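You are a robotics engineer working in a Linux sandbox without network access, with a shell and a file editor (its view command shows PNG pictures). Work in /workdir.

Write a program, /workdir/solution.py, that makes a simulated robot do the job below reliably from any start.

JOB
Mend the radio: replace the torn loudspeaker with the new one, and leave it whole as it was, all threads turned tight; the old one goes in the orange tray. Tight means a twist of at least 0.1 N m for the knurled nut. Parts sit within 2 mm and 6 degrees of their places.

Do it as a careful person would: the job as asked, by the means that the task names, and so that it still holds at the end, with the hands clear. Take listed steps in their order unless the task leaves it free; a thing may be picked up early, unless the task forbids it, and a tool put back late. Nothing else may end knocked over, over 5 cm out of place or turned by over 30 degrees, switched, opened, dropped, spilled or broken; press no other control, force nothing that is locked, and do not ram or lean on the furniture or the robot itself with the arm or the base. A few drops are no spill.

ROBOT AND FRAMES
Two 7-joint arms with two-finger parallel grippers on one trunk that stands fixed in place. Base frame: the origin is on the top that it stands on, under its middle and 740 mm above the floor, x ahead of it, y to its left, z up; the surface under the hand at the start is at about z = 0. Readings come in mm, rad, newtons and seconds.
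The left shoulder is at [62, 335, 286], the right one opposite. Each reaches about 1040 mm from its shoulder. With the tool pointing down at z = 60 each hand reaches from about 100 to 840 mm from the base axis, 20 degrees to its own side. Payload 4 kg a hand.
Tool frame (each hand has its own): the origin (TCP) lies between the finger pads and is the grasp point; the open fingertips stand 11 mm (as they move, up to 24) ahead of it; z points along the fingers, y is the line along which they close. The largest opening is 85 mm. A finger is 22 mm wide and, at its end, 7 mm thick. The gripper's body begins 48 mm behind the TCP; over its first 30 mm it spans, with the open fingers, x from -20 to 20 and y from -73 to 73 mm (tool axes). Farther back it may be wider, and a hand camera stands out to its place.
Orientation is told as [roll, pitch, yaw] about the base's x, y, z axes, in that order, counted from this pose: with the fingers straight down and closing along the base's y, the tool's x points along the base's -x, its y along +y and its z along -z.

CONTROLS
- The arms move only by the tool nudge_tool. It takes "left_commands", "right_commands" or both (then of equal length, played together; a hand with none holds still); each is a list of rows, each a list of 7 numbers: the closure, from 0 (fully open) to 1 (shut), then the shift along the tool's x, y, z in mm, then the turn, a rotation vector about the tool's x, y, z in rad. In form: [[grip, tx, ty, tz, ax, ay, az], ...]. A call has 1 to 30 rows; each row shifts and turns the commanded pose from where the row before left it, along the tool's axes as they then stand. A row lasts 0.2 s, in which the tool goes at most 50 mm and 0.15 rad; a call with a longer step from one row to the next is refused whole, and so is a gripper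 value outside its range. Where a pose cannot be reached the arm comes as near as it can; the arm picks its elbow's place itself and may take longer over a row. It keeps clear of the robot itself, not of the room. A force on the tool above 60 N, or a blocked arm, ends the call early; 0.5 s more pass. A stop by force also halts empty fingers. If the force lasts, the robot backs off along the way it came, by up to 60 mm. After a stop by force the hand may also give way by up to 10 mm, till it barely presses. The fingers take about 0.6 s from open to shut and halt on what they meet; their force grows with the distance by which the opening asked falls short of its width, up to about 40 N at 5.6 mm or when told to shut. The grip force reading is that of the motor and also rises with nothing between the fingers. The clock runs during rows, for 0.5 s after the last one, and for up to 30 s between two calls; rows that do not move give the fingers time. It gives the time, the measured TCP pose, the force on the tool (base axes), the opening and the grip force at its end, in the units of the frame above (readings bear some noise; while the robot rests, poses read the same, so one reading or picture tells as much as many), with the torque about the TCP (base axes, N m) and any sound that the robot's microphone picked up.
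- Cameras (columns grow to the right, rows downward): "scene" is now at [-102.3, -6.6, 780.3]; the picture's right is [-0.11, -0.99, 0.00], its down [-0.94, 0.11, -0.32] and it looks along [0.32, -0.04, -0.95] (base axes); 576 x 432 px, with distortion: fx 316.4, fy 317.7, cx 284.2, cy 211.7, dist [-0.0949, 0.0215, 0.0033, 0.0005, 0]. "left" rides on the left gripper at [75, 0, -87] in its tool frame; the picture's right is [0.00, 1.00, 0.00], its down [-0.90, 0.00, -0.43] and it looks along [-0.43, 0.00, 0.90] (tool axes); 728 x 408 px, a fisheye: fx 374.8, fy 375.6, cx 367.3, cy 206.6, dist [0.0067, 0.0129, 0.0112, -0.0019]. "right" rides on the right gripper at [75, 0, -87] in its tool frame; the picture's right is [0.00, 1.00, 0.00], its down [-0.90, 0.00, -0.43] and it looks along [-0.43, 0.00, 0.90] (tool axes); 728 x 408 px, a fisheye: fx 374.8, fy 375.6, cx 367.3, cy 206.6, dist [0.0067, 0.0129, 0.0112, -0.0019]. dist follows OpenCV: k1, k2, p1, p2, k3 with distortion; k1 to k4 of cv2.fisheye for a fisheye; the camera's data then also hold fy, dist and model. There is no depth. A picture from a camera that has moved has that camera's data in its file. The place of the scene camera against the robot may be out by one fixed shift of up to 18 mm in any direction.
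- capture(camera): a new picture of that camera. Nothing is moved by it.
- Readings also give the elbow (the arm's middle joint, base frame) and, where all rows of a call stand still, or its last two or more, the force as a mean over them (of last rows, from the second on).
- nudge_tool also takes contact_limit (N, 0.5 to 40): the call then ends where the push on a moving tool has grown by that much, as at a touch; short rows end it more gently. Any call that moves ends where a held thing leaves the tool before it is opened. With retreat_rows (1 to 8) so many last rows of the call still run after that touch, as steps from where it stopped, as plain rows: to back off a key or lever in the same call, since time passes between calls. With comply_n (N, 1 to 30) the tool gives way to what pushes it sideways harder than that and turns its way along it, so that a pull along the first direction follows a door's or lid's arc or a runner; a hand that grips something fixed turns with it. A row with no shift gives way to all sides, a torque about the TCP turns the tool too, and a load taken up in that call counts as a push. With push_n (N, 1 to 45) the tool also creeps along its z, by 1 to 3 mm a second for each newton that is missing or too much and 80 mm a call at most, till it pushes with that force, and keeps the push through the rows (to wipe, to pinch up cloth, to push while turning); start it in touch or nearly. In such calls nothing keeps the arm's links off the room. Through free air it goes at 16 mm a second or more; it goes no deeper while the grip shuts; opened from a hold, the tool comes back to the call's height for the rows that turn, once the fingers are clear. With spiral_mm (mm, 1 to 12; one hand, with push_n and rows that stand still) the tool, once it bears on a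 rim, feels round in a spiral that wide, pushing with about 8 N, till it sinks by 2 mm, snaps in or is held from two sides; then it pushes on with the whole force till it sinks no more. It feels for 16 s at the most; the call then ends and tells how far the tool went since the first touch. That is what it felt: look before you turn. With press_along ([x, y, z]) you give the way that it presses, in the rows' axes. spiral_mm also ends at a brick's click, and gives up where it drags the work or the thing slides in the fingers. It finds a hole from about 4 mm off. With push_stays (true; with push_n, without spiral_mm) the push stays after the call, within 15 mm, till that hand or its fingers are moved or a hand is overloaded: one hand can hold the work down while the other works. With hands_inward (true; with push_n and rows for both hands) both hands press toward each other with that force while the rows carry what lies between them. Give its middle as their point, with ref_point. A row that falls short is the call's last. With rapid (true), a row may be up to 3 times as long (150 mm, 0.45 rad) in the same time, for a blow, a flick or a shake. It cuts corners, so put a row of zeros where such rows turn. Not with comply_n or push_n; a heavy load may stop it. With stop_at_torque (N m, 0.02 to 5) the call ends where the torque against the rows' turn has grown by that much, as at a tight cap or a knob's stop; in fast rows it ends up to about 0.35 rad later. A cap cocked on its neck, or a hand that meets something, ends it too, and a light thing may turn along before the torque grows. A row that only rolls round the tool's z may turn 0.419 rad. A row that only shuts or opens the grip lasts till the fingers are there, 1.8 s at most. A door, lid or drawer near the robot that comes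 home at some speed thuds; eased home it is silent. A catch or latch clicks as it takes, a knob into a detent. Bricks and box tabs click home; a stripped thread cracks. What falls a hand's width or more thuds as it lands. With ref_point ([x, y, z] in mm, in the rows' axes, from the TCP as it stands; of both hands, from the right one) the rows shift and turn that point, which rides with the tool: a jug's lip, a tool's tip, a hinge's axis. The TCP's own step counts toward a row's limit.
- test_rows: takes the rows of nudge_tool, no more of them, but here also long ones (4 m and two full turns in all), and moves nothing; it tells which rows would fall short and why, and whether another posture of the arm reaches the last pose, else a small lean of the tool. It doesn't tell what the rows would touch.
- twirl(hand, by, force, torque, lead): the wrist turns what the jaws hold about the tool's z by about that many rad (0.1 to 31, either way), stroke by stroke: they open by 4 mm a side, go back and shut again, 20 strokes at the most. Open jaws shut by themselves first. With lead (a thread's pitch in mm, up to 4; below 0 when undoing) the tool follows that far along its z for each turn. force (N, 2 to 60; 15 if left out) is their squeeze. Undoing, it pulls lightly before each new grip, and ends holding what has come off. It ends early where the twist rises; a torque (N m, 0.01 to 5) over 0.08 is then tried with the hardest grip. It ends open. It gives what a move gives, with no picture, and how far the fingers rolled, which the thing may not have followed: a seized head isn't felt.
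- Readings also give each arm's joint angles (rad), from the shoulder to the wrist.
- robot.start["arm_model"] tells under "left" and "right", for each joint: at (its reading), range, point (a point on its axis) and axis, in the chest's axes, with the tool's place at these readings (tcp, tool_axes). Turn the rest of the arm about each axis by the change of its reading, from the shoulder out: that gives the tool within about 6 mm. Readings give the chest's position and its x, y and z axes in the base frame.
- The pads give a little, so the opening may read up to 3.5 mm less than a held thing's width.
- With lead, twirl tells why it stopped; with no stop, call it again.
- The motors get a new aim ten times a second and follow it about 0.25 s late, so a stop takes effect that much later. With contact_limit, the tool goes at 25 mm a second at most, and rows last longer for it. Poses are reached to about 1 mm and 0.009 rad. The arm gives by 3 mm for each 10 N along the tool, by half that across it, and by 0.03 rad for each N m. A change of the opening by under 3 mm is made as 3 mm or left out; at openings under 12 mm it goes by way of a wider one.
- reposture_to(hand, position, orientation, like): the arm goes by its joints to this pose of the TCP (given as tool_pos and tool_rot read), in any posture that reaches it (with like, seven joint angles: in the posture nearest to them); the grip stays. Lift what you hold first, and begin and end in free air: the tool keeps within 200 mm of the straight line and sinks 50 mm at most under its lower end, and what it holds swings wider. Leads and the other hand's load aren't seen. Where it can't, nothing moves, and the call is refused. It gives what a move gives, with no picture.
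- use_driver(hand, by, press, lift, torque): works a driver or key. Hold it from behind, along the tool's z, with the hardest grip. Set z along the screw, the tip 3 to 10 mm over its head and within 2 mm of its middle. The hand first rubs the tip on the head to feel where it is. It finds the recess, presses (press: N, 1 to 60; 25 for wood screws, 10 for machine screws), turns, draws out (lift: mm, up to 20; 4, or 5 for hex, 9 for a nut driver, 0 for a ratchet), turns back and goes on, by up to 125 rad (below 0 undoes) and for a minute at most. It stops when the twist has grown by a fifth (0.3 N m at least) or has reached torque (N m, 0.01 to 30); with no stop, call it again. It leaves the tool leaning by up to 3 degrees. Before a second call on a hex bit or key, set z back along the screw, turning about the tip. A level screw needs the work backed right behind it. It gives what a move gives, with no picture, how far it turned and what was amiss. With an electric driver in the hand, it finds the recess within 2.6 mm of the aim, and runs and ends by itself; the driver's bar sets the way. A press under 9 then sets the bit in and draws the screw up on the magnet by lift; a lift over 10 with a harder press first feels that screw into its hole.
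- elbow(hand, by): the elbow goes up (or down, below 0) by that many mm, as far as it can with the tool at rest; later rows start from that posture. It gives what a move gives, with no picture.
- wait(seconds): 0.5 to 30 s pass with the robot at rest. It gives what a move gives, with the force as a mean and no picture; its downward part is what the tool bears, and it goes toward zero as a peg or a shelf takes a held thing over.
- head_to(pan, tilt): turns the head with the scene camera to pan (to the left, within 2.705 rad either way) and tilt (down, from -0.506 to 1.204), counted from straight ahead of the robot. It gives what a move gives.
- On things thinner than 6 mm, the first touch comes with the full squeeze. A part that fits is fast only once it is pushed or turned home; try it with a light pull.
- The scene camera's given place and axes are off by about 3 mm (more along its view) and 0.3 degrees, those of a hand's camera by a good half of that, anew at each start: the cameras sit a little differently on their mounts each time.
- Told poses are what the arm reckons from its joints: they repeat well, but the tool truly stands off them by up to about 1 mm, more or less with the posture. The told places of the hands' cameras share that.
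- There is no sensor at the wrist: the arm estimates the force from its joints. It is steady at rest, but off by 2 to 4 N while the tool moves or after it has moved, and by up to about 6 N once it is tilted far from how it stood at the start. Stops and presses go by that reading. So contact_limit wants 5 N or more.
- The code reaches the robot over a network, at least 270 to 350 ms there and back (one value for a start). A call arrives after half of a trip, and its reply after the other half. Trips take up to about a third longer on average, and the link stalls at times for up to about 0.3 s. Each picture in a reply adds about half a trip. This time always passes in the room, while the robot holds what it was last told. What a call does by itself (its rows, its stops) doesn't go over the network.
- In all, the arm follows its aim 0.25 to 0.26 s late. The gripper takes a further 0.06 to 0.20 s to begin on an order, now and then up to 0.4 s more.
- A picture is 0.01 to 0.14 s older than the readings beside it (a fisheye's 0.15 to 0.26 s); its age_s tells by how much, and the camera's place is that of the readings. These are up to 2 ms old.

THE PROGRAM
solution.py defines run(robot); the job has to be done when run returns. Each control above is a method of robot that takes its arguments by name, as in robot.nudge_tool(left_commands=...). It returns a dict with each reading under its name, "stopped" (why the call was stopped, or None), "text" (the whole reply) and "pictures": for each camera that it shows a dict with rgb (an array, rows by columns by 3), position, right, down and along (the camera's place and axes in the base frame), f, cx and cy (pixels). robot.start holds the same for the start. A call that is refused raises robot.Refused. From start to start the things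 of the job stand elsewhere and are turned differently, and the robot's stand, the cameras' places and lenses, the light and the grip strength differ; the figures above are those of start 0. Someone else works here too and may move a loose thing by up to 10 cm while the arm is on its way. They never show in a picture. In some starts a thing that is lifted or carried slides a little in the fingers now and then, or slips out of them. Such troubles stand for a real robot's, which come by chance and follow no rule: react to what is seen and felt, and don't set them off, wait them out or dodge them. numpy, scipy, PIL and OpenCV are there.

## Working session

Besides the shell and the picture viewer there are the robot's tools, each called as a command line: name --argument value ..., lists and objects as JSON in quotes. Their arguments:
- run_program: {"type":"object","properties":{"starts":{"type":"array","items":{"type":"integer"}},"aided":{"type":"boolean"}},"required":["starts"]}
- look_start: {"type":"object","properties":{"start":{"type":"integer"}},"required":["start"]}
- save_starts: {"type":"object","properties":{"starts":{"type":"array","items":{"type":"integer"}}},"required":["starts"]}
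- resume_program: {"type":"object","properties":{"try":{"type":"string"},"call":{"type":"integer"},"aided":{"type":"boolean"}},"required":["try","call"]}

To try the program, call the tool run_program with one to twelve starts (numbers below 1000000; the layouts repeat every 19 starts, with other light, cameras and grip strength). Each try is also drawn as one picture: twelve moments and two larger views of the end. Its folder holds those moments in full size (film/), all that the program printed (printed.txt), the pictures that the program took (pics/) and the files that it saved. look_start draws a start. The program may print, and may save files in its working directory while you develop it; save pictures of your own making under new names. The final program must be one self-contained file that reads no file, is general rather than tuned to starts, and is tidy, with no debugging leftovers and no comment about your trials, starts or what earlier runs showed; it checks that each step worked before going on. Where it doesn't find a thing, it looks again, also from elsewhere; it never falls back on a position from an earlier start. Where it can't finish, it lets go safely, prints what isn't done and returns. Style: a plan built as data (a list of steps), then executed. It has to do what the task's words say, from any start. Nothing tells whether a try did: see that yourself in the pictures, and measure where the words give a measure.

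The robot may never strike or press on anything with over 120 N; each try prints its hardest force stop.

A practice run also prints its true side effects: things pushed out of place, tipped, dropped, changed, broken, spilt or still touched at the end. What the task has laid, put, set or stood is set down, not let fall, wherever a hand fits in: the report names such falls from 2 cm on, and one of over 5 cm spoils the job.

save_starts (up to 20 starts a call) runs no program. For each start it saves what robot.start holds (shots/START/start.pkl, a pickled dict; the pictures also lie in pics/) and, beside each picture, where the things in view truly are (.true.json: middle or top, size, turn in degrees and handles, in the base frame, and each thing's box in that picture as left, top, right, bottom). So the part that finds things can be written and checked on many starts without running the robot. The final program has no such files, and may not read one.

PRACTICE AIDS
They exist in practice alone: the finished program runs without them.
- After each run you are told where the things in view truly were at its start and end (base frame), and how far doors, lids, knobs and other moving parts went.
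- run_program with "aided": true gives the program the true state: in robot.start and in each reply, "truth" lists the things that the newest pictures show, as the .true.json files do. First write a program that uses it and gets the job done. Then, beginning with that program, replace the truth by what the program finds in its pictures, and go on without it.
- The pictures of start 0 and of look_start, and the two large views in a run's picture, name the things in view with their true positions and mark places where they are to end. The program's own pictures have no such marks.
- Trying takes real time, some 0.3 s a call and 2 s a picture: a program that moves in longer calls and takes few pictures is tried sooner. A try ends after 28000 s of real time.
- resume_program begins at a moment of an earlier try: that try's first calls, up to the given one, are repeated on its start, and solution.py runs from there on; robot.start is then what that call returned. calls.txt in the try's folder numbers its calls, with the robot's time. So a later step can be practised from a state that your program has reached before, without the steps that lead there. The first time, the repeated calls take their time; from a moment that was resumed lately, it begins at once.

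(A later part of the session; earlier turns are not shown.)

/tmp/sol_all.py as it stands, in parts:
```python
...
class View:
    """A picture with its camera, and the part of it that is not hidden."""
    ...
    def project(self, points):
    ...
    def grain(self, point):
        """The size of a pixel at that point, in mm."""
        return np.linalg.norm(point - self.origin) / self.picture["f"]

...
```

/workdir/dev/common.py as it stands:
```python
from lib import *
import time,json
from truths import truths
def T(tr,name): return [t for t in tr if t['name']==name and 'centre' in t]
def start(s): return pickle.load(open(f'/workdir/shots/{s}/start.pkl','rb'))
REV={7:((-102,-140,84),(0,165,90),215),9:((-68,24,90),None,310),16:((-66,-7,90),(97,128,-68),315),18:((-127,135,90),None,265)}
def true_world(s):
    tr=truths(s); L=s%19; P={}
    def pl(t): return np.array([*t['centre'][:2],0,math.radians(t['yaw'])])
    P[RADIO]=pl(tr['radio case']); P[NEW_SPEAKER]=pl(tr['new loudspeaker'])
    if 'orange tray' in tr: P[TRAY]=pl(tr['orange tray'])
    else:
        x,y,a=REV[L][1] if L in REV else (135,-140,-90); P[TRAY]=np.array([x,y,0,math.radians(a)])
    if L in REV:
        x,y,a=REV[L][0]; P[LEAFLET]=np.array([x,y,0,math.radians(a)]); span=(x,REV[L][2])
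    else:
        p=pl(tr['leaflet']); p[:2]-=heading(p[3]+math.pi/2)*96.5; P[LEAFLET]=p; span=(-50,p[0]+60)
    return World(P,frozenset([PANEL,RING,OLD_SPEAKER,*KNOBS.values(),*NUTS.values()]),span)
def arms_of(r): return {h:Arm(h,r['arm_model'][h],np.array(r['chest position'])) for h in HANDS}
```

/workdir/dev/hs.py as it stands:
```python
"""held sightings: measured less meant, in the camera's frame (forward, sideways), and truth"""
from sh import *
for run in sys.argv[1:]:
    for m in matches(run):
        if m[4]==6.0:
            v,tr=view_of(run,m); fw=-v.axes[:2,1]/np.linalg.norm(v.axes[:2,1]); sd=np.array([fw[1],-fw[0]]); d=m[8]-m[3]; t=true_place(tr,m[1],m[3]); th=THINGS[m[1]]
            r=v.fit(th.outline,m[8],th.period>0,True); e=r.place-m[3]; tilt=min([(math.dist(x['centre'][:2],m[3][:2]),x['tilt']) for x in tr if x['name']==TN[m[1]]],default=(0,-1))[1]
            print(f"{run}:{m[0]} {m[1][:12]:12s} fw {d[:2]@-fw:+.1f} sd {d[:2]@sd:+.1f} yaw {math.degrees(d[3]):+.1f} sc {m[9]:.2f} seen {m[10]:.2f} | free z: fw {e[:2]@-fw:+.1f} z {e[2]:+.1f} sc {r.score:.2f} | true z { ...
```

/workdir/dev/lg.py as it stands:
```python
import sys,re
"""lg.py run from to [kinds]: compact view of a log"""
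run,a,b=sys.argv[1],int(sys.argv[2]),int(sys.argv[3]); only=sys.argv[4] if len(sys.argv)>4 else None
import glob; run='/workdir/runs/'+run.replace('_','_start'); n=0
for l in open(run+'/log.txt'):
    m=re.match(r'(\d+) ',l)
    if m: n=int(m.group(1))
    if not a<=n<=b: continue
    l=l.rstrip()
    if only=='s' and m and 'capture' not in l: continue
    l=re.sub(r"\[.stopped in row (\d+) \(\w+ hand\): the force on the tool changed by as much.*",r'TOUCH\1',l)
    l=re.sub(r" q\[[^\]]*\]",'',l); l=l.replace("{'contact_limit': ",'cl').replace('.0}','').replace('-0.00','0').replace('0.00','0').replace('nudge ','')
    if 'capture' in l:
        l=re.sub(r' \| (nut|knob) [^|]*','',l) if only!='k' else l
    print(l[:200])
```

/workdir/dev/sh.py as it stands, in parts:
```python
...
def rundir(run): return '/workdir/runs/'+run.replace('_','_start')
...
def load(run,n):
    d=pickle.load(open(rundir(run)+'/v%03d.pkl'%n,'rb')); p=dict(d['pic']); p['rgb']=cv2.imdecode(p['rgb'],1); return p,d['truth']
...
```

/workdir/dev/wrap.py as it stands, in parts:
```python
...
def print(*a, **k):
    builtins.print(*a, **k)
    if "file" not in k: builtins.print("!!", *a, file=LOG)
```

run_program --starts '[1,2,3,4,5,6,8,9,10,11,12,15]' --aided true

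```text
start 1: the program ran to its end; ended at 1245 s after 378 calls; force stops 0; side effects: none; picture: runs/028_start1/film.png
truly, at the start (base frame, mm): radio case middle [103.0, 25.0, 29.0], turned -85.0 degrees; new loudspeaker middle [106.0, 203.0, 12.0], turned -56.0 degrees; speaker grille middle [103.0, 25.0, 34.0], turned -85.0 degrees; radio front panel middle [103.0, 25.0, 29.0], turned -85.0 degrees; knurled nut middle [97.0, 95.0, 40.0], turned -85.0 degrees; radio knob middle [97.0, 95.0, 56.0], turned -85.0 degrees; knurled nut middle [109.0, -45.0, 40.0], turned -85.0 degrees; radio knob middle [109.0, -45.0, 56.0], turned -85.0 degrees; orange tray top [148.0, -211.0, 4.0], turned 174.0 degrees; leaflet middle [363.0, 12.0, 133.0], turned -80.0 degrees; orange tray middle [148.0, -211.0, 13.0], turned 174.0 degrees
truly, at the end (base frame, mm): radio case middle [105.0, 27.0, 29.0], turned -85.0 degrees; speaker grille middle [104.0, 27.0, 34.0], turned -86.0 degrees; radio front panel middle [105.0, 27.0, 29.0], turned -85.0 degrees; knurled nut middle [99.0, 97.0, 40.0], turned -94.0 degrees; radio knob middle [99.0, 97.0, 56.0], turned -86.0 degrees; knurled nut middle [110.0, -42.0, 40.0], turned 99.0 degrees; radio knob middle [110.0, -42.0, 56.0], turned -85.0 degrees; torn loudspeaker middle [148.0, -212.0, 16.0], turned -65.0 degrees; orange tray top [148.0, -211.0, 4.0], turned 174.0 degrees
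While trying to seat the new loudspeaker: the new loudspeaker has shifted in the fingers.
While trying to put back the front panel: the front panel has shifted in the fingers.
all done, t 1244.6 calls 378

start 2: the program ran to its end; ended at 1190 s after 360 calls; force stops 0; side effects: none; picture: runs/028_start2/film.png
truly, at the start (base frame, mm): radio case middle [140.0, 35.0, 29.0], turned -118.0 degrees; new loudspeaker middle [6.0, 217.0, 12.0], turned 106.0 degrees; speaker grille middle [140.0, 35.0, 34.0], turned -118.0 degrees; radio front panel middle [140.0, 35.0, 29.0], turned -118.0 degrees; knurled nut middle [172.0, 97.0, 40.0], turned -118.0 degrees; radio knob middle [172.0, 97.0, 56.0], turned -118.0 degrees; knurled nut middle [108.0, -27.0, 40.0], turned -118.0 degrees; radio knob middle [108.0, -27.0, 56.0], turned -118.0 degrees; orange tray top [80.0, -190.0, 4.0], turned -90.0 degrees; leaflet middle [350.0, 33.0, 133.0], turned -94.0 degrees
truly, at the end (base frame, mm): radio case middle [141.0, 37.0, 29.0], turned -118.0 degrees; speaker grille middle [141.0, 36.0, 34.0], turned -117.0 degrees; radio front panel middle [141.0, 37.0, 29.0], turned -118.0 degrees; knurled nut middle [173.0, 99.0, 40.0], turned -171.0 degrees; radio knob middle [173.0, 99.0, 56.0], turned -116.0 degrees; knurled nut middle [108.0, -25.0, 40.0], turned -134.0 degrees; radio knob middle [108.0, -25.0, 56.0], turned -117.0 degrees; torn loudspeaker middle [80.0, -189.0, 16.0], turned -31.0 degrees; orange tray top [80.0, -190.0, 4.0], turned -90.0 degrees; leaflet middle [350.0, 33.0, 133.0], turned -94.0 degrees
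all done, t 1189.3 calls 360

start 3: the program ran to its end; ended at 1148 s after 354 calls; force stops 0; side effects: none; picture: runs/028_start3/film.png
truly, at the start (base frame, mm): radio case middle [157.0, 90.0, 29.0], turned -75.0 degrees; new loudspeaker middle [218.0, 275.0, 12.0], turned -76.0 degrees; speaker grille middle [157.0, 90.0, 34.0], turned -75.0 degrees; radio front panel middle [157.0, 90.0, 29.0], turned -75.0 degrees; knurled nut middle [139.0, 158.0, 40.0], turned -75.0 degrees; radio knob middle [139.0, 158.0, 56.0], turned -75.0 degrees; knurled nut middle [175.0, 23.0, 40.0], turned -75.0 degrees; radio knob middle [175.0, 23.0, 56.0], turned -75.0 degrees; orange tray top [157.0, -94.0, 4.0], turned -85.0 degrees; leaflet middle [371.0, 50.0, 133.0], turned -89.0 degrees; orange tray middle [157.0, -94.0, 13.0], turned -85.0 degrees
truly, at the end (base frame, mm): radio case middle [157.0, 88.0, 29.0], turned -75.0 degrees; speaker grille middle [156.0, 89.0, 34.0], turned -74.0 degrees; radio front panel middle [157.0, 89.0, 29.0], turned -75.0 degrees; knurled nut middle [139.0, 156.0, 40.0], turned -138.0 degrees; radio knob middle [139.0, 156.0, 56.0], turned -70.0 degrees; knurled nut middle [174.0, 20.0, 40.0], turned 29.0 degrees; radio knob middle [174.0, 20.0, 56.0], turned -77.0 degrees; torn loudspeaker middle [158.0, -94.0, 16.0], turned -84.0 degrees; orange tray top [157.0, -94.0, 4.0], turned -85.0 degrees; leaflet middle [371.0, 50.0, 133.0], turned -89.0 degrees
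all done, t 1148.3 calls 354

start 4: the program ran to its end; ended at 1156 s after 370 calls; force stops 0; side effects: none; picture: runs/028_start4/film.png
truly, at the start (base frame, mm): radio case middle [160.0, 61.0, 29.0], turned -130.0 degrees; new loudspeaker middle [152.0, 230.0, 12.0], turned 125.0 degrees; speaker grille middle [160.0, 61.0, 34.0], turned -130.0 degrees; radio front panel middle [160.0, 61.0, 29.0], turned -130.0 degrees; knurled nut middle [204.0, 115.0, 40.0], turned -130.0 degrees; radio knob middle [204.0, 115.0, 56.0], turned -130.0 degrees; knurled nut middle [115.0, 7.0, 40.0], turned -130.0 degrees; radio knob middle [115.0, 7.0, 56.0], turned -130.0 degrees; orange tray top [130.0, -190.0, 4.0], turned -90.0 degrees; leaflet middle [393.0, -94.0, 133.0], turned -88.0 degrees; orange tray middle [130.0, -190.0, 13.0], turned -90.0 degrees
truly, at the end (base frame, mm): radio case middle [161.0, 65.0, 29.0], turned -130.0 degrees; speaker grille middle [161.0, 65.0, 34.0], turned -131.0 degrees; radio front panel middle [161.0, 65.0, 29.0], turned -130.0 degrees; knurled nut middle [206.0, 119.0, 40.0], turned -129.0 degrees; radio knob middle [206.0, 119.0, 56.0], turned -130.0 degrees; knurled nut middle [115.0, 12.0, 40.0], turned -103.0 degrees; radio knob middle [115.0, 12.0, 56.0], turned -130.0 degrees; torn loudspeaker middle [130.0, -190.0, 16.0], turned -75.0 degrees; orange tray top [130.0, -190.0, 4.0], turned -90.0 degrees; leaflet middle [393.0, -94.0, 133.0], turned -88.0 degrees
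While trying to turn the tuning nut tight: the fingers have lost the tuning nut.
all done, t 1156.3 calls 370

start 5: the program ran to its end; ended at 1309 s after 411 calls; force stops 0; side effects: none; picture: runs/028_start5/film.png
truly, at the start (base frame, mm): radio case middle [193.0, 72.0, 29.0], turned -88.0 degrees; new loudspeaker middle [45.0, 96.0, 12.0], turned 38.0 degrees; speaker grille middle [193.0, 72.0, 34.0], turned -88.0 degrees; radio front panel middle [193.0, 72.0, 29.0], turned -88.0 degrees; knurled nut middle [190.0, 142.0, 40.0], turned -88.0 degrees; radio knob middle [190.0, 142.0, 56.0], turned -88.0 degrees; knurled nut middle [195.0, 2.0, 40.0], turned -88.0 degrees; radio knob middle [195.0, 2.0, 56.0], turned -88.0 degrees; orange tray top [181.0, -195.0, 4.0], turned 73.0 degrees; leaflet middle [374.0, -44.0, 133.0], turned -86.0 degrees; orange tray middle [181.0, -195.0, 13.0], turned 73.0 degrees
truly, at the end (base frame, mm): radio case middle [195.0, 71.0, 29.0], turned -88.0 degrees; speaker grille middle [195.0, 71.0, 34.0], turned -89.0 degrees; radio front panel middle [195.0, 71.0, 29.0], turned -88.0 degrees; knurled nut middle [193.0, 141.0, 40.0], turned -98.0 degrees; radio knob middle [193.0, 141.0, 56.0], turned -89.0 degrees; knurled nut middle [198.0, 1.0, 40.0], turned -124.0 degrees; radio knob middle [198.0, 1.0, 56.0], turned -88.0 degrees; torn loudspeaker middle [180.0, -196.0, 16.0], turned -92.0 degrees; orange tray top [181.0, -195.0, 4.0], turned 72.0 degrees; leaflet middle [374.0, -44.0, 133.0], turned -86.0 degrees
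While trying to put back the front panel: the front panel does not go into its seat.
While trying to set the volume nut on its shaft: the volume nut slipped out of the fingers.
While trying to set the volume nut on its shaft: the left hand did not get where it was sent.
While trying to put the radio back in its place: the radio does not come free.
all done, t 1308.6 calls 411

start 6: the program ran to its end; ended at 1174 s after 349 calls; force stops 0; side effects: none; picture: runs/028_start6/film.png
truly, at the start (base frame, mm): radio case middle [162.0, 120.0, 29.0], turned -93.0 degrees; new loudspeaker middle [64.0, 100.0, 12.0], turned 42.0 degrees; speaker grille middle [162.0, 120.0, 34.0], turned -93.0 degrees; radio front panel middle [162.0, 120.0, 29.0], turned -93.0 degrees; knurled nut middle [166.0, 190.0, 40.0], turned -93.0 degrees; radio knob middle [166.0, 190.0, 56.0], turned -93.0 degrees; knurled nut middle [159.0, 50.0, 40.0], turned -93.0 degrees; radio knob middle [159.0, 50.0, 56.0], turned -93.0 degrees; orange tray top [130.0, -140.0, 4.0], turned -90.0 degrees; leaflet middle [362.0, -12.0, 133.0], turned -92.0 degrees; orange tray middle [130.0, -140.0, 13.0], turned -90.0 degrees
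truly, at the end (base frame, mm): radio case middle [163.0, 120.0, 29.0], turned -93.0 degrees; speaker grille middle [164.0, 120.0, 34.0], turned -93.0 degrees; radio front panel middle [163.0, 120.0, 29.0], turned -93.0 degrees; knurled nut middle [167.0, 190.0, 40.0], turned -139.0 degrees; radio knob middle [167.0, 190.0, 56.0], turned -92.0 degrees; knurled nut middle [160.0, 51.0, 40.0], turned -152.0 degrees; radio knob middle [160.0, 51.0, 56.0], turned -92.0 degrees; torn loudspeaker middle [130.0, -140.0, 16.0], turned -89.0 degrees; orange tray top [130.0, -140.0, 4.0], turned -90.0 degrees
all done, t 1173.8 calls 349

start 8: the program ran to its end; ended at 1081 s after 328 calls; force stops 0; side effects: none; picture: runs/028_start8/film.png
truly, at the start (base frame, mm): radio case middle [180.0, -14.0, 29.0], turned -75.0 degrees; new loudspeaker middle [135.0, 177.0, 12.0], turned 63.0 degrees; speaker grille middle [180.0, -14.0, 34.0], turned -75.0 degrees; radio front panel middle [180.0, -14.0, 29.0], turned -75.0 degrees; knurled nut middle [162.0, 53.0, 40.0], turned -75.0 degrees; radio knob middle [162.0, 53.0, 56.0], turned -75.0 degrees; knurled nut middle [198.0, -82.0, 40.0], turned -75.0 degrees; radio knob middle [198.0, -82.0, 56.0], turned -75.0 degrees; orange tray top [130.0, -190.0, 4.0], turned -90.0 degrees; leaflet middle [364.0, -37.0, 133.0], turned -90.0 degrees; orange tray middle [130.0, -190.0, 13.0], turned -90.0 degrees
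truly, at the end (base frame, mm): radio case middle [183.0, -14.0, 29.0], turned -77.0 degrees; speaker grille middle [184.0, -15.0, 34.0], turned -78.0 degrees; radio front panel middle [183.0, -14.0, 29.0], turned -77.0 degrees; knurled nut middle [167.0, 54.0, 40.0], turned -104.0 degrees; radio knob middle [167.0, 54.0, 56.0], turned -77.0 degrees; knurled nut middle [199.0, -83.0, 40.0], turned -88.0 degrees; radio knob middle [199.0, -83.0, 56.0], turned -77.0 degrees; torn loudspeaker middle [129.0, -190.0, 16.0], turned -75.0 degrees; orange tray top [130.0, -190.0, 4.0], turned -90.0 degrees; leaflet middle [364.0, -37.0, 133.0], turned -90.0 degrees
all done, t 1080.7 calls 328

start 9: the program ran to its end; ended at 1106 s after 349 calls; force stops 0; side effects: none; picture: runs/028_start9/film.png
truly, at the start (base frame, mm): radio case middle [233.0, 89.0, 29.0], turned 96.0 degrees; new loudspeaker middle [-1.0, 126.0, 12.0], turned 167.0 degrees; speaker grille middle [233.0, 89.0, 34.0], turned 96.0 degrees; radio front panel middle [233.0, 89.0, 29.0], turned 96.0 degrees; knurled nut middle [240.0, 19.0, 40.0], turned 96.0 degrees; radio knob middle [240.0, 19.0, 56.0], turned 96.0 degrees; knurled nut middle [226.0, 158.0, 40.0], turned 96.0 degrees; radio knob middle [226.0, 158.0, 56.0], turned 96.0 degrees; orange tray top [120.0, 190.0, 4.0], turned 90.0 degrees; orange tray middle [120.0, 190.0, 13.0], turned 90.0 degrees
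truly, at the end (base frame, mm): radio case middle [231.0, 90.0, 29.0], turned 95.0 degrees; speaker grille middle [232.0, 90.0, 34.0], turned 95.0 degrees; radio front panel middle [231.0, 90.0, 29.0], turned 95.0 degrees; knurled nut middle [238.0, 20.0, 40.0], turned 161.0 degrees; radio knob middle [238.0, 20.0, 56.0], turned 95.0 degrees; knurled nut middle [225.0, 159.0, 40.0], turned 61.0 degrees; radio knob middle [225.0, 159.0, 56.0], turned 96.0 degrees; torn loudspeaker middle [120.0, 190.0, 16.0], turned 60.0 degrees; orange tray top [120.0, 190.0, 4.0], turned 90.0 degrees
all done, t 1105.8 calls 349

start 10: the program ran to its end; ended at 1143 s after 355 calls; force stops 0; side effects: none; picture: runs/028_start10/film.png
truly, at the start (base frame, mm): radio case middle [140.0, 70.0, 29.0], turned -111.0 degrees; new loudspeaker middle [145.0, 265.0, 12.0], turned 3.0 degrees; speaker grille middle [140.0, 70.0, 34.0], turned -111.0 degrees; radio front panel middle [140.0, 70.0, 29.0], turned -111.0 degrees; knurled nut middle [164.0, 135.0, 40.0], turned -111.0 degrees; radio knob middle [164.0, 135.0, 56.0], turned -111.0 degrees; knurled nut middle [115.0, 4.0, 40.0], turned -111.0 degrees; radio knob middle [115.0, 4.0, 56.0], turned -111.0 degrees; orange tray top [130.0, -140.0, 4.0], turned -90.0 degrees; leaflet middle [374.0, 38.0, 133.0], turned -99.0 degrees; orange tray middle [130.0, -140.0, 13.0], turned -90.0 degrees
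truly, at the end (base frame, mm): radio case middle [139.0, 68.0, 29.0], turned -111.0 degrees; speaker grille middle [139.0, 68.0, 34.0], turned -111.0 degrees; radio front panel middle [139.0, 68.0, 29.0], turned -111.0 degrees; knurled nut middle [163.0, 134.0, 40.0], turned -62.0 degrees; radio knob middle [163.0, 134.0, 56.0], turned -109.0 degrees; knurled nut middle [114.0, 3.0, 40.0], turned -49.0 degrees; radio knob middle [114.0, 3.0, 56.0], turned -111.0 degrees; torn loudspeaker middle [131.0, -140.0, 16.0], turned -88.0 degrees; orange tray top [130.0, -140.0, 4.0], turned -90.0 degrees; leaflet middle [374.0, 38.0, 133.0], turned -99.0 degrees
all done, t 1142.6 calls 355

start 11: the program ran to its end; ended at 1173 s after 364 calls; force stops 0; side effects: none; picture: runs/028_start11/film.png
truly, at the start (base frame, mm): radio case middle [149.0, 77.0, 29.0], turned -125.0 degrees; new loudspeaker middle [167.0, 300.0, 12.0], turned 23.0 degrees; speaker grille middle [149.0, 77.0, 34.0], turned -125.0 degrees; radio front panel middle [149.0, 77.0, 29.0], turned -125.0 degrees; knurled nut middle [189.0, 134.0, 40.0], turned -125.0 degrees; radio knob middle [189.0, 134.0, 56.0], turned -125.0 degrees; knurled nut middle [109.0, 19.0, 40.0], turned -125.0 degrees; radio knob middle [109.0, 19.0, 56.0], turned -125.0 degrees; orange tray top [130.0, -140.0, 4.0], turned -90.0 degrees; leaflet middle [378.0, 47.0, 133.0], turned -85.0 degrees; orange tray middle [130.0, -140.0, 13.0], turned -90.0 degrees
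truly, at the end (base frame, mm): radio case middle [149.0, 78.0, 29.0], turned -124.0 degrees; speaker grille middle [149.0, 78.0, 34.0], turned -124.0 degrees; radio front panel middle [149.0, 79.0, 29.0], turned -124.0 degrees; knurled nut middle [188.0, 136.0, 40.0], turned -74.0 degrees; radio knob middle [188.0, 136.0, 56.0], turned -124.0 degrees; knurled nut middle [110.0, 20.0, 40.0], turned 115.0 degrees; radio knob middle [110.0, 20.0, 56.0], turned -125.0 degrees; torn loudspeaker middle [131.0, -140.0, 16.0], turned -90.0 degrees; orange tray top [130.0, -140.0, 4.0], turned -90.0 degrees; leaflet middle [378.0, 47.0, 133.0], turned -85.0 degrees
all done, t 1173.1 calls 364

start 12: the program ran to its end; ended at 978 s after 307 calls; force stops 0; side effects: none; picture: runs/028_start12/film.png
truly, at the start (base frame, mm): radio case middle [189.0, 172.0, 29.0], turned -111.0 degrees; new loudspeaker middle [67.0, 242.0, 12.0], turned -84.0 degrees; speaker grille middle [189.0, 172.0, 34.0], turned -111.0 degrees; radio front panel middle [189.0, 172.0, 29.0], turned -111.0 degrees; knurled nut middle [213.0, 237.0, 40.0], turned -111.0 degrees; radio knob middle [213.0, 237.0, 56.0], turned -111.0 degrees; knurled nut middle [164.0, 106.0, 40.0], turned -111.0 degrees; radio knob middle [164.0, 106.0, 56.0], turned -111.0 degrees; orange tray top [157.0, -85.0, 4.0], turned -27.0 degrees; leaflet middle [396.0, -32.0, 133.0], turned -82.0 degrees; orange tray middle [157.0, -85.0, 13.0], turned -27.0 degrees
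truly, at the end (base frame, mm): radio case middle [214.0, 59.0, 29.0], turned -89.0 degrees; new loudspeaker middle [232.0, -144.0, 17.0], turned 141.0 degrees; clamp ring middle [247.0, 226.0, 2.0], turned -90.0 degrees; speaker grille middle [247.0, 226.0, 7.0], turned -90.0 degrees; radio front panel middle [114.0, 151.0, 7.0], turned -135.0 degrees; knurled nut middle [96.0, -163.0, 4.0], turned -7.0 degrees; radio knob middle [142.0, 61.0, 8.0], turned -90.0 degrees; knurled nut middle [54.0, 195.0, 4.0], turned 50.0 degrees; radio knob middle [264.0, -90.0, 8.0], turned -76.0 degrees; torn loudspeaker middle [159.0, -85.0, 16.0], turned -86.0 degrees; orange tray top [157.0, -85.0, 4.0], turned -27.0 degrees; orange tray middle [157.0, -85.0, 13.0], turned -27.0 degrees; leaflet middle [396.0, -32.0, 133.0], turned -82.0 degrees
While trying to seat the new loudspeaker: the new loudspeaker slipped out of the fingers.
While trying to seat the new loudspeaker: the new loudspeaker is nowhere to be seen.
While trying to seat the new loudspeaker: the new loudspeaker is nowhere to be seen.
While trying to seat the new loudspeaker: the new loudspeaker is nowhere to be seen.
FAILED at 13 seat the new loudspeaker call 307

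start 15: the program ran to its end; ended at 1143 s after 345 calls; force stops 0; side effects: none; picture: runs/028_start15/film.png
truly, at the start (base frame, mm): radio case middle [43.0, 162.0, 29.0], turned -84.0 degrees; new loudspeaker middle [195.0, 171.0, 12.0], turned 59.0 degrees; speaker grille middle [43.0, 162.0, 34.0], turned -84.0 degrees; radio front panel middle [43.0, 162.0, 29.0], turned -84.0 degrees; knurled nut middle [35.0, 232.0, 40.0], turned -84.0 degrees; radio knob middle [35.0, 232.0, 56.0], turned -84.0 degrees; knurled nut middle [51.0, 93.0, 40.0], turned -84.0 degrees; radio knob middle [51.0, 93.0, 56.0], turned -84.0 degrees; orange tray top [183.0, 58.0, 4.0], turned -6.0 degrees; leaflet middle [406.0, -8.0, 133.0], turned -89.0 degrees; orange tray middle [183.0, 58.0, 13.0], turned -6.0 degrees
truly, at the end (base frame, mm): radio case middle [42.0, 164.0, 29.0], turned -84.0 degrees; speaker grille middle [43.0, 164.0, 34.0], turned -84.0 degrees; radio front panel middle [43.0, 164.0, 29.0], turned -84.0 degrees; knurled nut middle [35.0, 233.0, 40.0], turned -101.0 degrees; radio knob middle [35.0, 233.0, 56.0], turned -84.0 degrees; knurled nut middle [50.0, 94.0, 40.0], turned -67.0 degrees; radio knob middle [50.0, 94.0, 56.0], turned -84.0 degrees; torn loudspeaker middle [183.0, 58.0, 16.0], turned -95.0 degrees; orange tray top [183.0, 58.0, 4.0], turned -5.0 degrees
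all done, t 1142.6 calls 345
```

```bash
cd /workdir/dev; grep "^==" ../runs/028_start12/log.txt | tail -2; python3 lg.py 028_12 180 215 | cut -c1-210 | sed 's/case [^|]*| //; s/| ring.*//' | head -50
```

```text
== 12 lay the torn loudspeaker in the tray (after call 163, t 597)
== 13 seat the new loudspeaker (after call 175, t 628)
180 t639 l 10r cl16 [250.2 -166.3 79.8 0 0 1.57] F[0.6 -0.3 -1.7] Mz-0.07 w45.9
181 t640 l 12r  [246.8 -144.2 84.9 0 0.01 1.57] F[1.3 -1.0 -0.4] Mz-0.01 w0.0 ['stopped in row 2 (left hand): the held thing left the tool; the commanded pose is now the measured one']
!! While trying to seat the new loudspeaker: the new loudspeaker slipped out of the fingers.
182 t642 l 4r  [246.6 -143.9 240.2 0 0.01 1.57] F[0.9 -1.1 -1.0] Mz-0.02 w29.9
183 t645 repos l 0r  [360.0 320.6 420.2 0 0 2.62] F[1.2 -1.7 -0.9] Mz-0.07 w29.9
184 t648 r 8r  [306.3 -143.3 165.1 0 0 -3.14] F[-0.1 0.4 -0.2] Mz-0.09 w70.4
185 capture right loudspeaker 232,-144 z-11 y141 TILT60 
    see new loudspeaker r9 guess [246.8 -143.7 0.0 -2.36] -> [248.1 -141.7 0.0 -2.36] (-135.0) score 0.32 seen 1.00
    see new loudspeaker r30 guess [246.8 -143.7 0.0 -2.36] -> [248.2 -141.7 0.0 -2.36] (-135.0) score 0.31 seen 1.00
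    see new loudspeaker r120 guess [246.8 -143.7 0.0 -2.36] -> [248.2 -141.7 0.0 -2.36] (-135.0) score 0.31 seen 1.00
186 t650 r 2r  [306.2 -144.3 240.4 0 0 -3.14] F[-0.1 -0.2 -1.0] Mz-0.11 w30.3
187 t655 repos r 0r  [360.0 -320.0 420.1 0 0.01 -2.62] F[0.5 0.4 0.9] Mz-0.02 w30.3
188 t659 l 15r  [249.1 -203.5 165.5 0 0 1.58] F[0.2 0.0 0.3] Mz0.06 w70.0
189 capture left loudspeaker 232,-144 z-11 y141 TILT60 
    see new loudspeaker r9 guess [246.8 -143.7 0.0 -2.36] -> [236.9 -153.5 0.0 -2.36] (-135.0) score 0.33 seen 1.00
    see new loudspeaker r30 guess [246.8 -143.7 0.0 -2.36] -> [236.9 -153.5 0.0 -2.36] (-135.0) score 0.33 seen 1.00
    see new loudspeaker r120 guess [246.8 -143.7 0.0 -2.36] -> [236.9 -153.6 0.0 -2.36] (-135.0) score 0.33 seen 1.00
190 t661 l 2r  [248.9 -203.6 240.0 0 0 1.58] F[1.0 -1.4 0.4] Mz0.08 w29.9
191 t666 repos l 0r  [360.8 319.9 420.2 0 0 2.62] F[1.6 -1.2 0.1] Mz0 w29.9
192 t669 r 10r  [243.6 -85.2 164.4 -0.01 -0.01 -1.56] F[-0.7 -0.6 0.3] Mz-0.14 w70.4
193 capture right loudspeaker 232,-144 z-11 y141 TILT60 
    see new loudspeaker r9 guess [246.8 -143.7 0.0 -2.36] -> [237.3 -134.0 0.0 -2.36] (-135.0) score 0.12 seen 1.00
    see new loudspeaker r30 guess [246.8 -143.7 0.0 -2.36] -> [228.0 -141.5 0.0 -2.36] (-135.0) score 0.28 seen 1.00
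    see new loudspeaker r120 guess [246.8 -143.7 0.0 -2.36] -> [228.0 -141.5 0.0 -2.36] (-135.0) score 0.28 seen 1.00
194 t671 r 2r  [244.2 -85.7 240.5 0 0 -1.57] F[-0.8 0.9 -0.8] Mz-0.10 w30.3
195 t674 repos r 0r  [359.6 -319.8 420.1 0 0 -2.62] F[-0.3 1.5 1.0] Mz-0.20 w30.3
196 t679 l 19r  [188.6 -142.8 163.4 0 0 0.01] F[1.4 0.4 0.3] Mz0.10 w70.0
197 capture left loudspeaker 232,-144 z-11 y141 TILT60 
    see new loudspeaker r9 guess [246.8 -143.7 0.0 -2.36] -> [235.4 -143.0 0.0 -2.36] (-135.0) score 0.19 seen 1.00
    see new loudspeaker r30 guess [246.8 -143.7 0.0 -2.36] -> [228.3 -125.5 0.0 -2.36] (-135.0) score 0.25 seen 0.97
    see new loudspeaker r120 guess [246.8 -143.7 0.0 -2.36] -> [225.7 -130.0 0.0 -2.36] (-135.0) score 0.24 seen 1.00
198 t682 l 2r  [189.0 -143.7 238.4 0 0 0.01] F[-0.5 0.4 0.1] Mz0.13 w29.9
199 t686 repos l 0r  [360.1 320.0 419.8 0 0 2.62] F[1.6 -2.1 -0.9] Mz-0.04 w29.9
200 t690 r 9r  [308.9 -84.6 165.9 0 0 3.14] F[0.4 0.0 0.0] Mz-0.08 w70.4
201 capture right loudspeaker 232,-144 z-11 y141 TILT60 
    see new loudspeaker r9 guess [247.6 -85.0 0.0 -2.36] -> [247.6 -85.0 0.0 -2.36] (-135.0) score 0 seen 0
    see new loudspeaker r30 guess [247.6 -85.0 0.0 -2.36] -> [220.4 -80.4 0.0 -2.36] (-135.0) score 0.23 seen 0.29
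    see new loudspeaker r120 guess [247.6 -85.0 0.0 -2.36] -> [247.5 -137.5 0.0 -2.36] (-135.0) score 0.25 seen 1.00
202 t693 r 5r  [307.1 -255.9 164.9 0 0 3.14] F[0.1 1.3 -0.4] Mz-0.02 w70.4
203 capture right loudspeaker 232,-144 z-11 y141 TILT60 
    see new loudspeaker r9 guess [247.6 -255.0 0.0 -2.36] -> [247.6 -255.0 0.0 -2.36] (-135.0) score 0 seen 0
    see new loudspeaker r30 guess [247.6 -255.0 0.0 -2.36] -> [247.6 -255.0 0.0 -2.36] (-135.0) score 0 seen 0
    see new loudspeaker r120 guess [247.6 -255.0 0.0 -2.36] -> [247.1 -152.9 0.0 -2.36] (-135.0) score 0.33 seen 0.60
204 t696 r 7r  [108.1 -84.1 165.2 0 0 3.14] F[-0.2 0.4 -0.5] Mz-0.08 w70.4
205 capture right loudspeaker 232,-144 z-11 y141 TILT60 
    see new loudspeaker r9 guess [47.9 -85.0 0.0 -2.36] -> [47.9 -85.0 0.0 -2.36] (-135.0) score 0 seen 0
    see new loudspeaker r30 guess [47.9 -85.0 0.0 -2.36] -> [47.9 -85.0 0.0 -2.36] (-135.0) score 0 seen 0
    see new loudspeaker r120 guess [47.9 -85.0 0.0 -2.36] -> [71.6 -13.8 0.0 -2.36] (-135.0) score 0.42 seen 0.39
206 t699 r 2r  [108.1 -83.5 238.8 0 0 3.14] F[0.0 0.3 0.0] Mz-0.22 w30.3
207 t705 repos r 0r  [360.2 -319.9 419.7 0 0 -2.62] F[-1.0 0.9 1.4] Mz-0.33 w30.3
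```

```bash
cd /workdir/dev && cat > mv.py <<'E'
"""things that moved between two pictures, by the truth"""
from sh import *
import glob
for run in sys.argv[1:]:
    last={}; out=[]
    for f in sorted(glob.glob(rundir(run)+'/v*.pkl')):
        n=int(f[-7:-4]); tr=pickle.load(open(f,'rb'))['truth']
        for name in {t['name'] for t in tr}:
            ts=[t for t in tr if t['name']==name]
            if name in ('knurled nut','radio knob') and len(ts)<2: continue
            for i,t in enumerate(ts):
                k=(name,i); p=np.r_[t['centre'][:2],t['foot_top_z'][0]]
                if k in last and math.dist(p[:2],last[k][:2])>9 and p[2]<5 and last[k][2]<5 and abs(p[2]-last[k][2])<2: out.append(f"{n}:{name.split()[-1]} {last[k][:2].astype(int)}->{p[:2].astype(int)}")
                if t['tilt']>4 and (k not in last or math.dist(p,last[k])>2): out.append(f"{n}:{name.split()[-1]} TILT{t['tilt']:.0f} z{p[2]:.0f}")
                last[k]=p
    print(run,'; '.join(o for o in out if 'loudspeaker' not in o or 'TILT' in o or True)[:420])
E
python3 mv.py 028_{1,2,3,4,5,6,8,9,10,11,12,15}
```

```text
028_1 20:case [103  25]->[198  -1]; 376:case [196   1]->[105  27]; 376:loudspeaker [196   1]->[105  27]
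028_2 20:case [140  35]->[190  -1]; 49:loudspeaker [  6 217]->[212 151]; 358:case [192   0]->[141  37]; 358:loudspeaker [192  -1]->[141  36]
028_3 20:case [157  90]->[222  27]; 352:case [228  31]->[157  88]; 352:loudspeaker [227  31]->[156  88]
028_4 20:case [160  61]->[215  -4]; 304:case [216  -1]->[204  -2]; 304:loudspeaker [216  -1]->[204  -2]; 368:case [204   0]->[161  65]; 368:loudspeaker [204   0]->[161  65]
028_5 22:case [193  72]->[214  -1]; 409:case [215  -3]->[195  71]; 409:loudspeaker [215  -3]->[195  72]
028_6 20:case [162 120]->[206  25]; 347:case [208  27]->[163 120]; 347:loudspeaker [208  27]->[163 120]
028_8 
028_9 20:case [233  89]->[214  -1]; 347:case [215  -2]->[231  90]; 347:loudspeaker [216  -3]->[232  90]
028_10 20:case [140  70]->[206  16]; 49:loudspeaker [145 265]->[255 210]; 221:nut [ 209 -121]->[165 150]; 353:case [208  16]->[139  68]; 353:loudspeaker [208  16]->[139  68]
028_11 20:case [149  77]->[222   1]; 49:loudspeaker [167 300]->[ 53 181]; 362:case [228   1]->[149  78]; 362:loudspeaker [228   1]->[149  78]
028_12 25:case [189 172]->[213  59]; 54:loudspeaker [ 67 242]->[ 249 -166]; 185:loudspeaker TILT60 z-11
028_15 20:case [ 43 162]->[262 -98]; 343:case [264 -95]->[ 42 164]; 343:loudspeaker [264 -95]->[ 43 164]
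```

```bash
cd /workdir/dev && cat > crop.py <<'E'
"""crop.py run name n...: crops round a thing's true place"""
from sh import *
run,name=sys.argv[1:3]; tiles=[]
for n in sys.argv[3:]:
    p,tr=load(run,int(n)); v=View(p,np.zeros(3)); ts=[t for t in tr if name in t['name']]; t=max(ts,key=lambda t:t['tilt']); print(n,t)
    c=np.array(t['centre']); u=v.project(c); r=int(max(t['size'])*0.9/v.grain(c)); im=cv2.getRectSubPix(v.rgb,(2*r,2*r),tuple(map(float,u)))
    tiles.append(cv2.resize(np.clip((im/np.percentile(im,99))**0.7*255,0,255).astype(np.uint8),(360,360),interpolation=cv2.INTER_CUBIC))
k=min(4,len(tiles)); tiles+=[tiles[0]*0]*(-len(tiles)%k)
cv2.imwrite('/tmp/o.png',np.vstack([np.hstack(tiles[i:i+k]) for i in range(0,len(tiles),k)])[:,:,::-1])
E
python3 crop.py 028_12 "new loud" 177 185 189 193 197 201 203 54 | cut -c1-200 | head -3; python3 lg.py 028_12 176 181 | cut -c1-150
```

```text
177 {'name': 'new loudspeaker', 'centre': [249.0, -166.0, 12.0], 'size': [46.0, 46.0, 23.0], 'yaw': 141.0, 'tilt': 0, 'foot_top_z': [0.0, 23.0]}
185 {'name': 'new loudspeaker', 'centre': [232.0, -144.0, 17.0], 'size': [46.0, 46.0, 23.0], 'yaw': 141.0, 'tilt': 60, 'foot_top_z': [-11.0, 45.0]}
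189 {'name': 'new loudspeaker', 'centre': [232.0, -144.0, 17.0], 'size': [46.0, 46.0, 23.0], 'yaw': 141.0, 'tilt': 60, 'foot_top_z': [-11.0, 45.0]}
176 t630 l 3r  [248.3 -164.3 79.2 0 -0.01 1.57] F[1.6 0.2 -0.4] Mz0.34 w58.5
177 capture left case 214,59 z0 y-89 | loudspeaker 249,-166 z0 y141 | ring 247,226 z0 y-90 | grille 247,226 z1 y-90 | panel 114,151 z0 y-135| knob 142
    see new loudspeaker r9 guess [248.2 -164.4 0.0 -2.36] -> [250.4 -166.3 0.0 -2.36] (-135.0) score 0.81 seen 1.00
178 t634 l 11r cl6 [250.0 -166.4 40.5 0 0 1.57] F[0.3 -1.5 1.2] Mz0.15 w58.5
179 t636 l 1r  [250.2 -166.8 41.1 0 0 1.57] F[0.3 -1.5 1.4] Mz0.14 w45.9
180 t639 l 10r cl16 [250.2 -166.3 79.8 0 0 1.57] F[0.6 -0.3 -1.7] Mz-0.07 w45.9
181 t640 l 12r  [246.8 -144.2 84.9 0 0.01 1.57] F[1.3 -1.0 -0.4] Mz-0.01 w0.0 ['stopped in row 2 (left hand): the held thing left the tool; the comman
!! While trying to seat the new loudspeaker: the new loudspeaker slipped out of the fingers.
```

View /tmp/o.png

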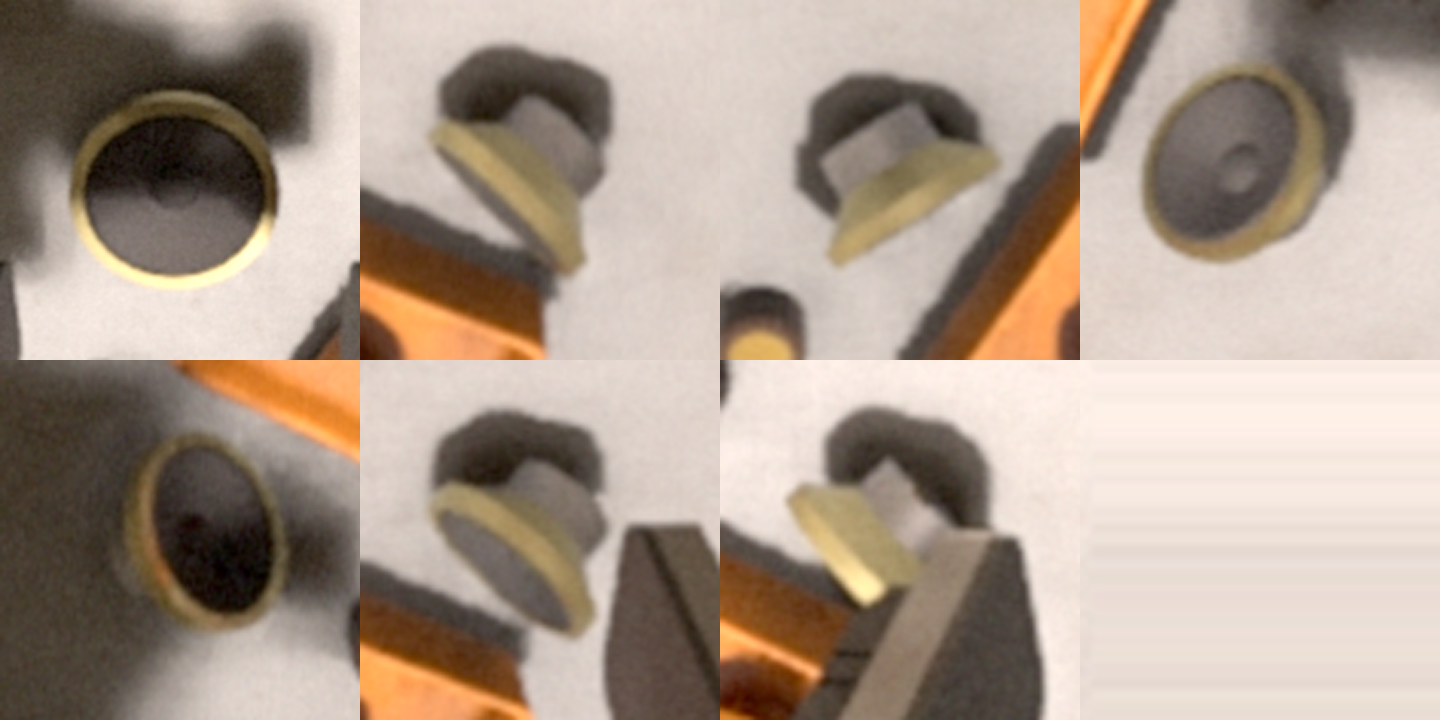

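```bash
cd /workdir/dev && python3 hs.py 028_1 028_5 028_12; grep -n "^!!" ../runs/028_start{1,4,5}/log.txt -B1 | grep -o "^[^ ]*log.txt-[0-9]*-[0-9]* " 
```

```text
028_1:170 new loudspea fw -2.9 sd -0.9 yaw +0.0 sc 0.65 seen 0.87 | free z: fw -2.5 z -0.4 sc 0.67 | true z -0.3 tilt 0
028_1:187 new loudspea fw +0.0 sd -0.3 yaw +0.0 sc 0.70 seen 0.95 | free z: fw -0.0 z +0.0 sc 0.70 | true z -0.2 tilt 0
028_1:200 clamp ring w fw -1.9 sd -0.0 yaw -0.2 sc 0.78 seen 0.96 | free z: fw -2.0 z -0.4 sc 0.77 | true z -0.5 tilt 0
028_1:214 front panel  fw -4.3 sd -0.3 yaw -1.0 sc 0.37 seen 0.65 | free z: fw -5.3 z -0.1 sc 0.34 | true z -5.5 tilt 0
028_1:234 front panel  fw -0.7 sd -0.5 yaw +0.0 sc 0.73 seen 0.65 | free z: fw -0.7 z -0.1 sc 0.73 | true z -0.5 tilt 0
028_1:248 volume nut   fw +0.2 sd -0.0 yaw +0.0 sc 0.55 seen 0.81 | free z: fw +0.3 z -0.1 sc 0.55 | true z -0.2 tilt 1
028_1:294 tuning nut   fw +0.6 sd +0.7 yaw +0.0 sc 0.60 seen 0.79 | free z: fw +0.6 z -0.0 sc 0.60 | true z +0.0 tilt 1
028_1:345 volume knob  fw +0.5 sd -0.8 yaw +0.0 sc 0.71 seen 0.86 | free z: fw +0.4 z +0.1 sc 0.71 | true z +0.3 tilt 1
028_1:360 tuning knob  fw -0.7 sd +0.0 yaw +0.0 sc 0.72 seen 0.83 | free z: fw -0.6 z -0.1 sc 0.72 | true z -0.4 tilt 1
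028_5:169 new loudspea fw -0.9 sd +0.9 yaw +0.0 sc 0.75 seen 0.92 | free z: fw -0.8 z -0.2 sc 0.76 | true z -0.8 tilt 1
028_5:184 clamp ring w fw +1.4 sd +1.3 yaw -0.1 sc 0.79 seen 0.96 | free z: fw +1.3 z -0.4 sc 0.79 | true z +0.2 tilt 0
028_5:200 front panel  fw +0.4 sd +0.5 yaw -0.1 sc 0.80 seen 0.65 | free z: fw +1.3 z +0.0 sc 0.08 | true z -3.7 tilt 0
028_5:207 front panel  fw -0.2 sd +0.1 yaw -0.0 sc 0.77 seen 0.65 | free z: fw +0.7 z -0.0 sc 0.08 | true z -3.7 tilt 0
028_5:214 front panel  fw +0.4 sd -0.1 yaw -0.1 sc 0.78 seen 0.65 | free z: fw +1.0 z -0.0 sc 0.08 | true z -4.2 tilt 0
028_5:235 front panel  fw -0.9 sd +1.0 yaw +0.1 sc 0.80 seen 0.65 | free z: fw -0.8 z +0.5 sc 0.79 | true z -0.2 tilt 0
028_5:263 volume nut   fw +0.0 sd +0.9 yaw +0.0 sc 0.57 seen 0.82 | free z: fw +0.1 z -0.1 sc 0.57 | true z +0.4 tilt 0
028_5:310 tuning nut   fw +0.4 sd -0.4 yaw +0.0 sc 0.62 seen 0.82 | free z: fw +0.4 z -0.0 sc 0.62 | true z +0.7 tilt 1
028_5:366 volume knob  fw +0.7 sd +0.4 yaw +0.0 sc 0.81 seen 0.83 | free z: fw +0.7 z +0.0 sc 0.81 | true z +0.5 tilt 1
028_5:381 tuning knob  fw +0.3 sd +0.7 yaw +0.0 sc 0.71 seen 0.86 | free z: fw +0.3 z +0.0 sc 0.71 | true z +0.6 tilt 0
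../runs/028_start1/log.txt-210- 
../runs/028_start1/log.txt-271- 
../runs/028_start1/log.txt-465-378 
../runs/028_start4/log.txt-357-296 
../runs/028_start4/log.txt-447-370 
../runs/028_start5/log.txt-270-219 
../runs/028_start5/log.txt-304-247 
../runs/028_start5/log.txt-313-254 
../runs/028_start5/log.txt-480-395 
../runs/028_start5/log.txt-500-411 
```

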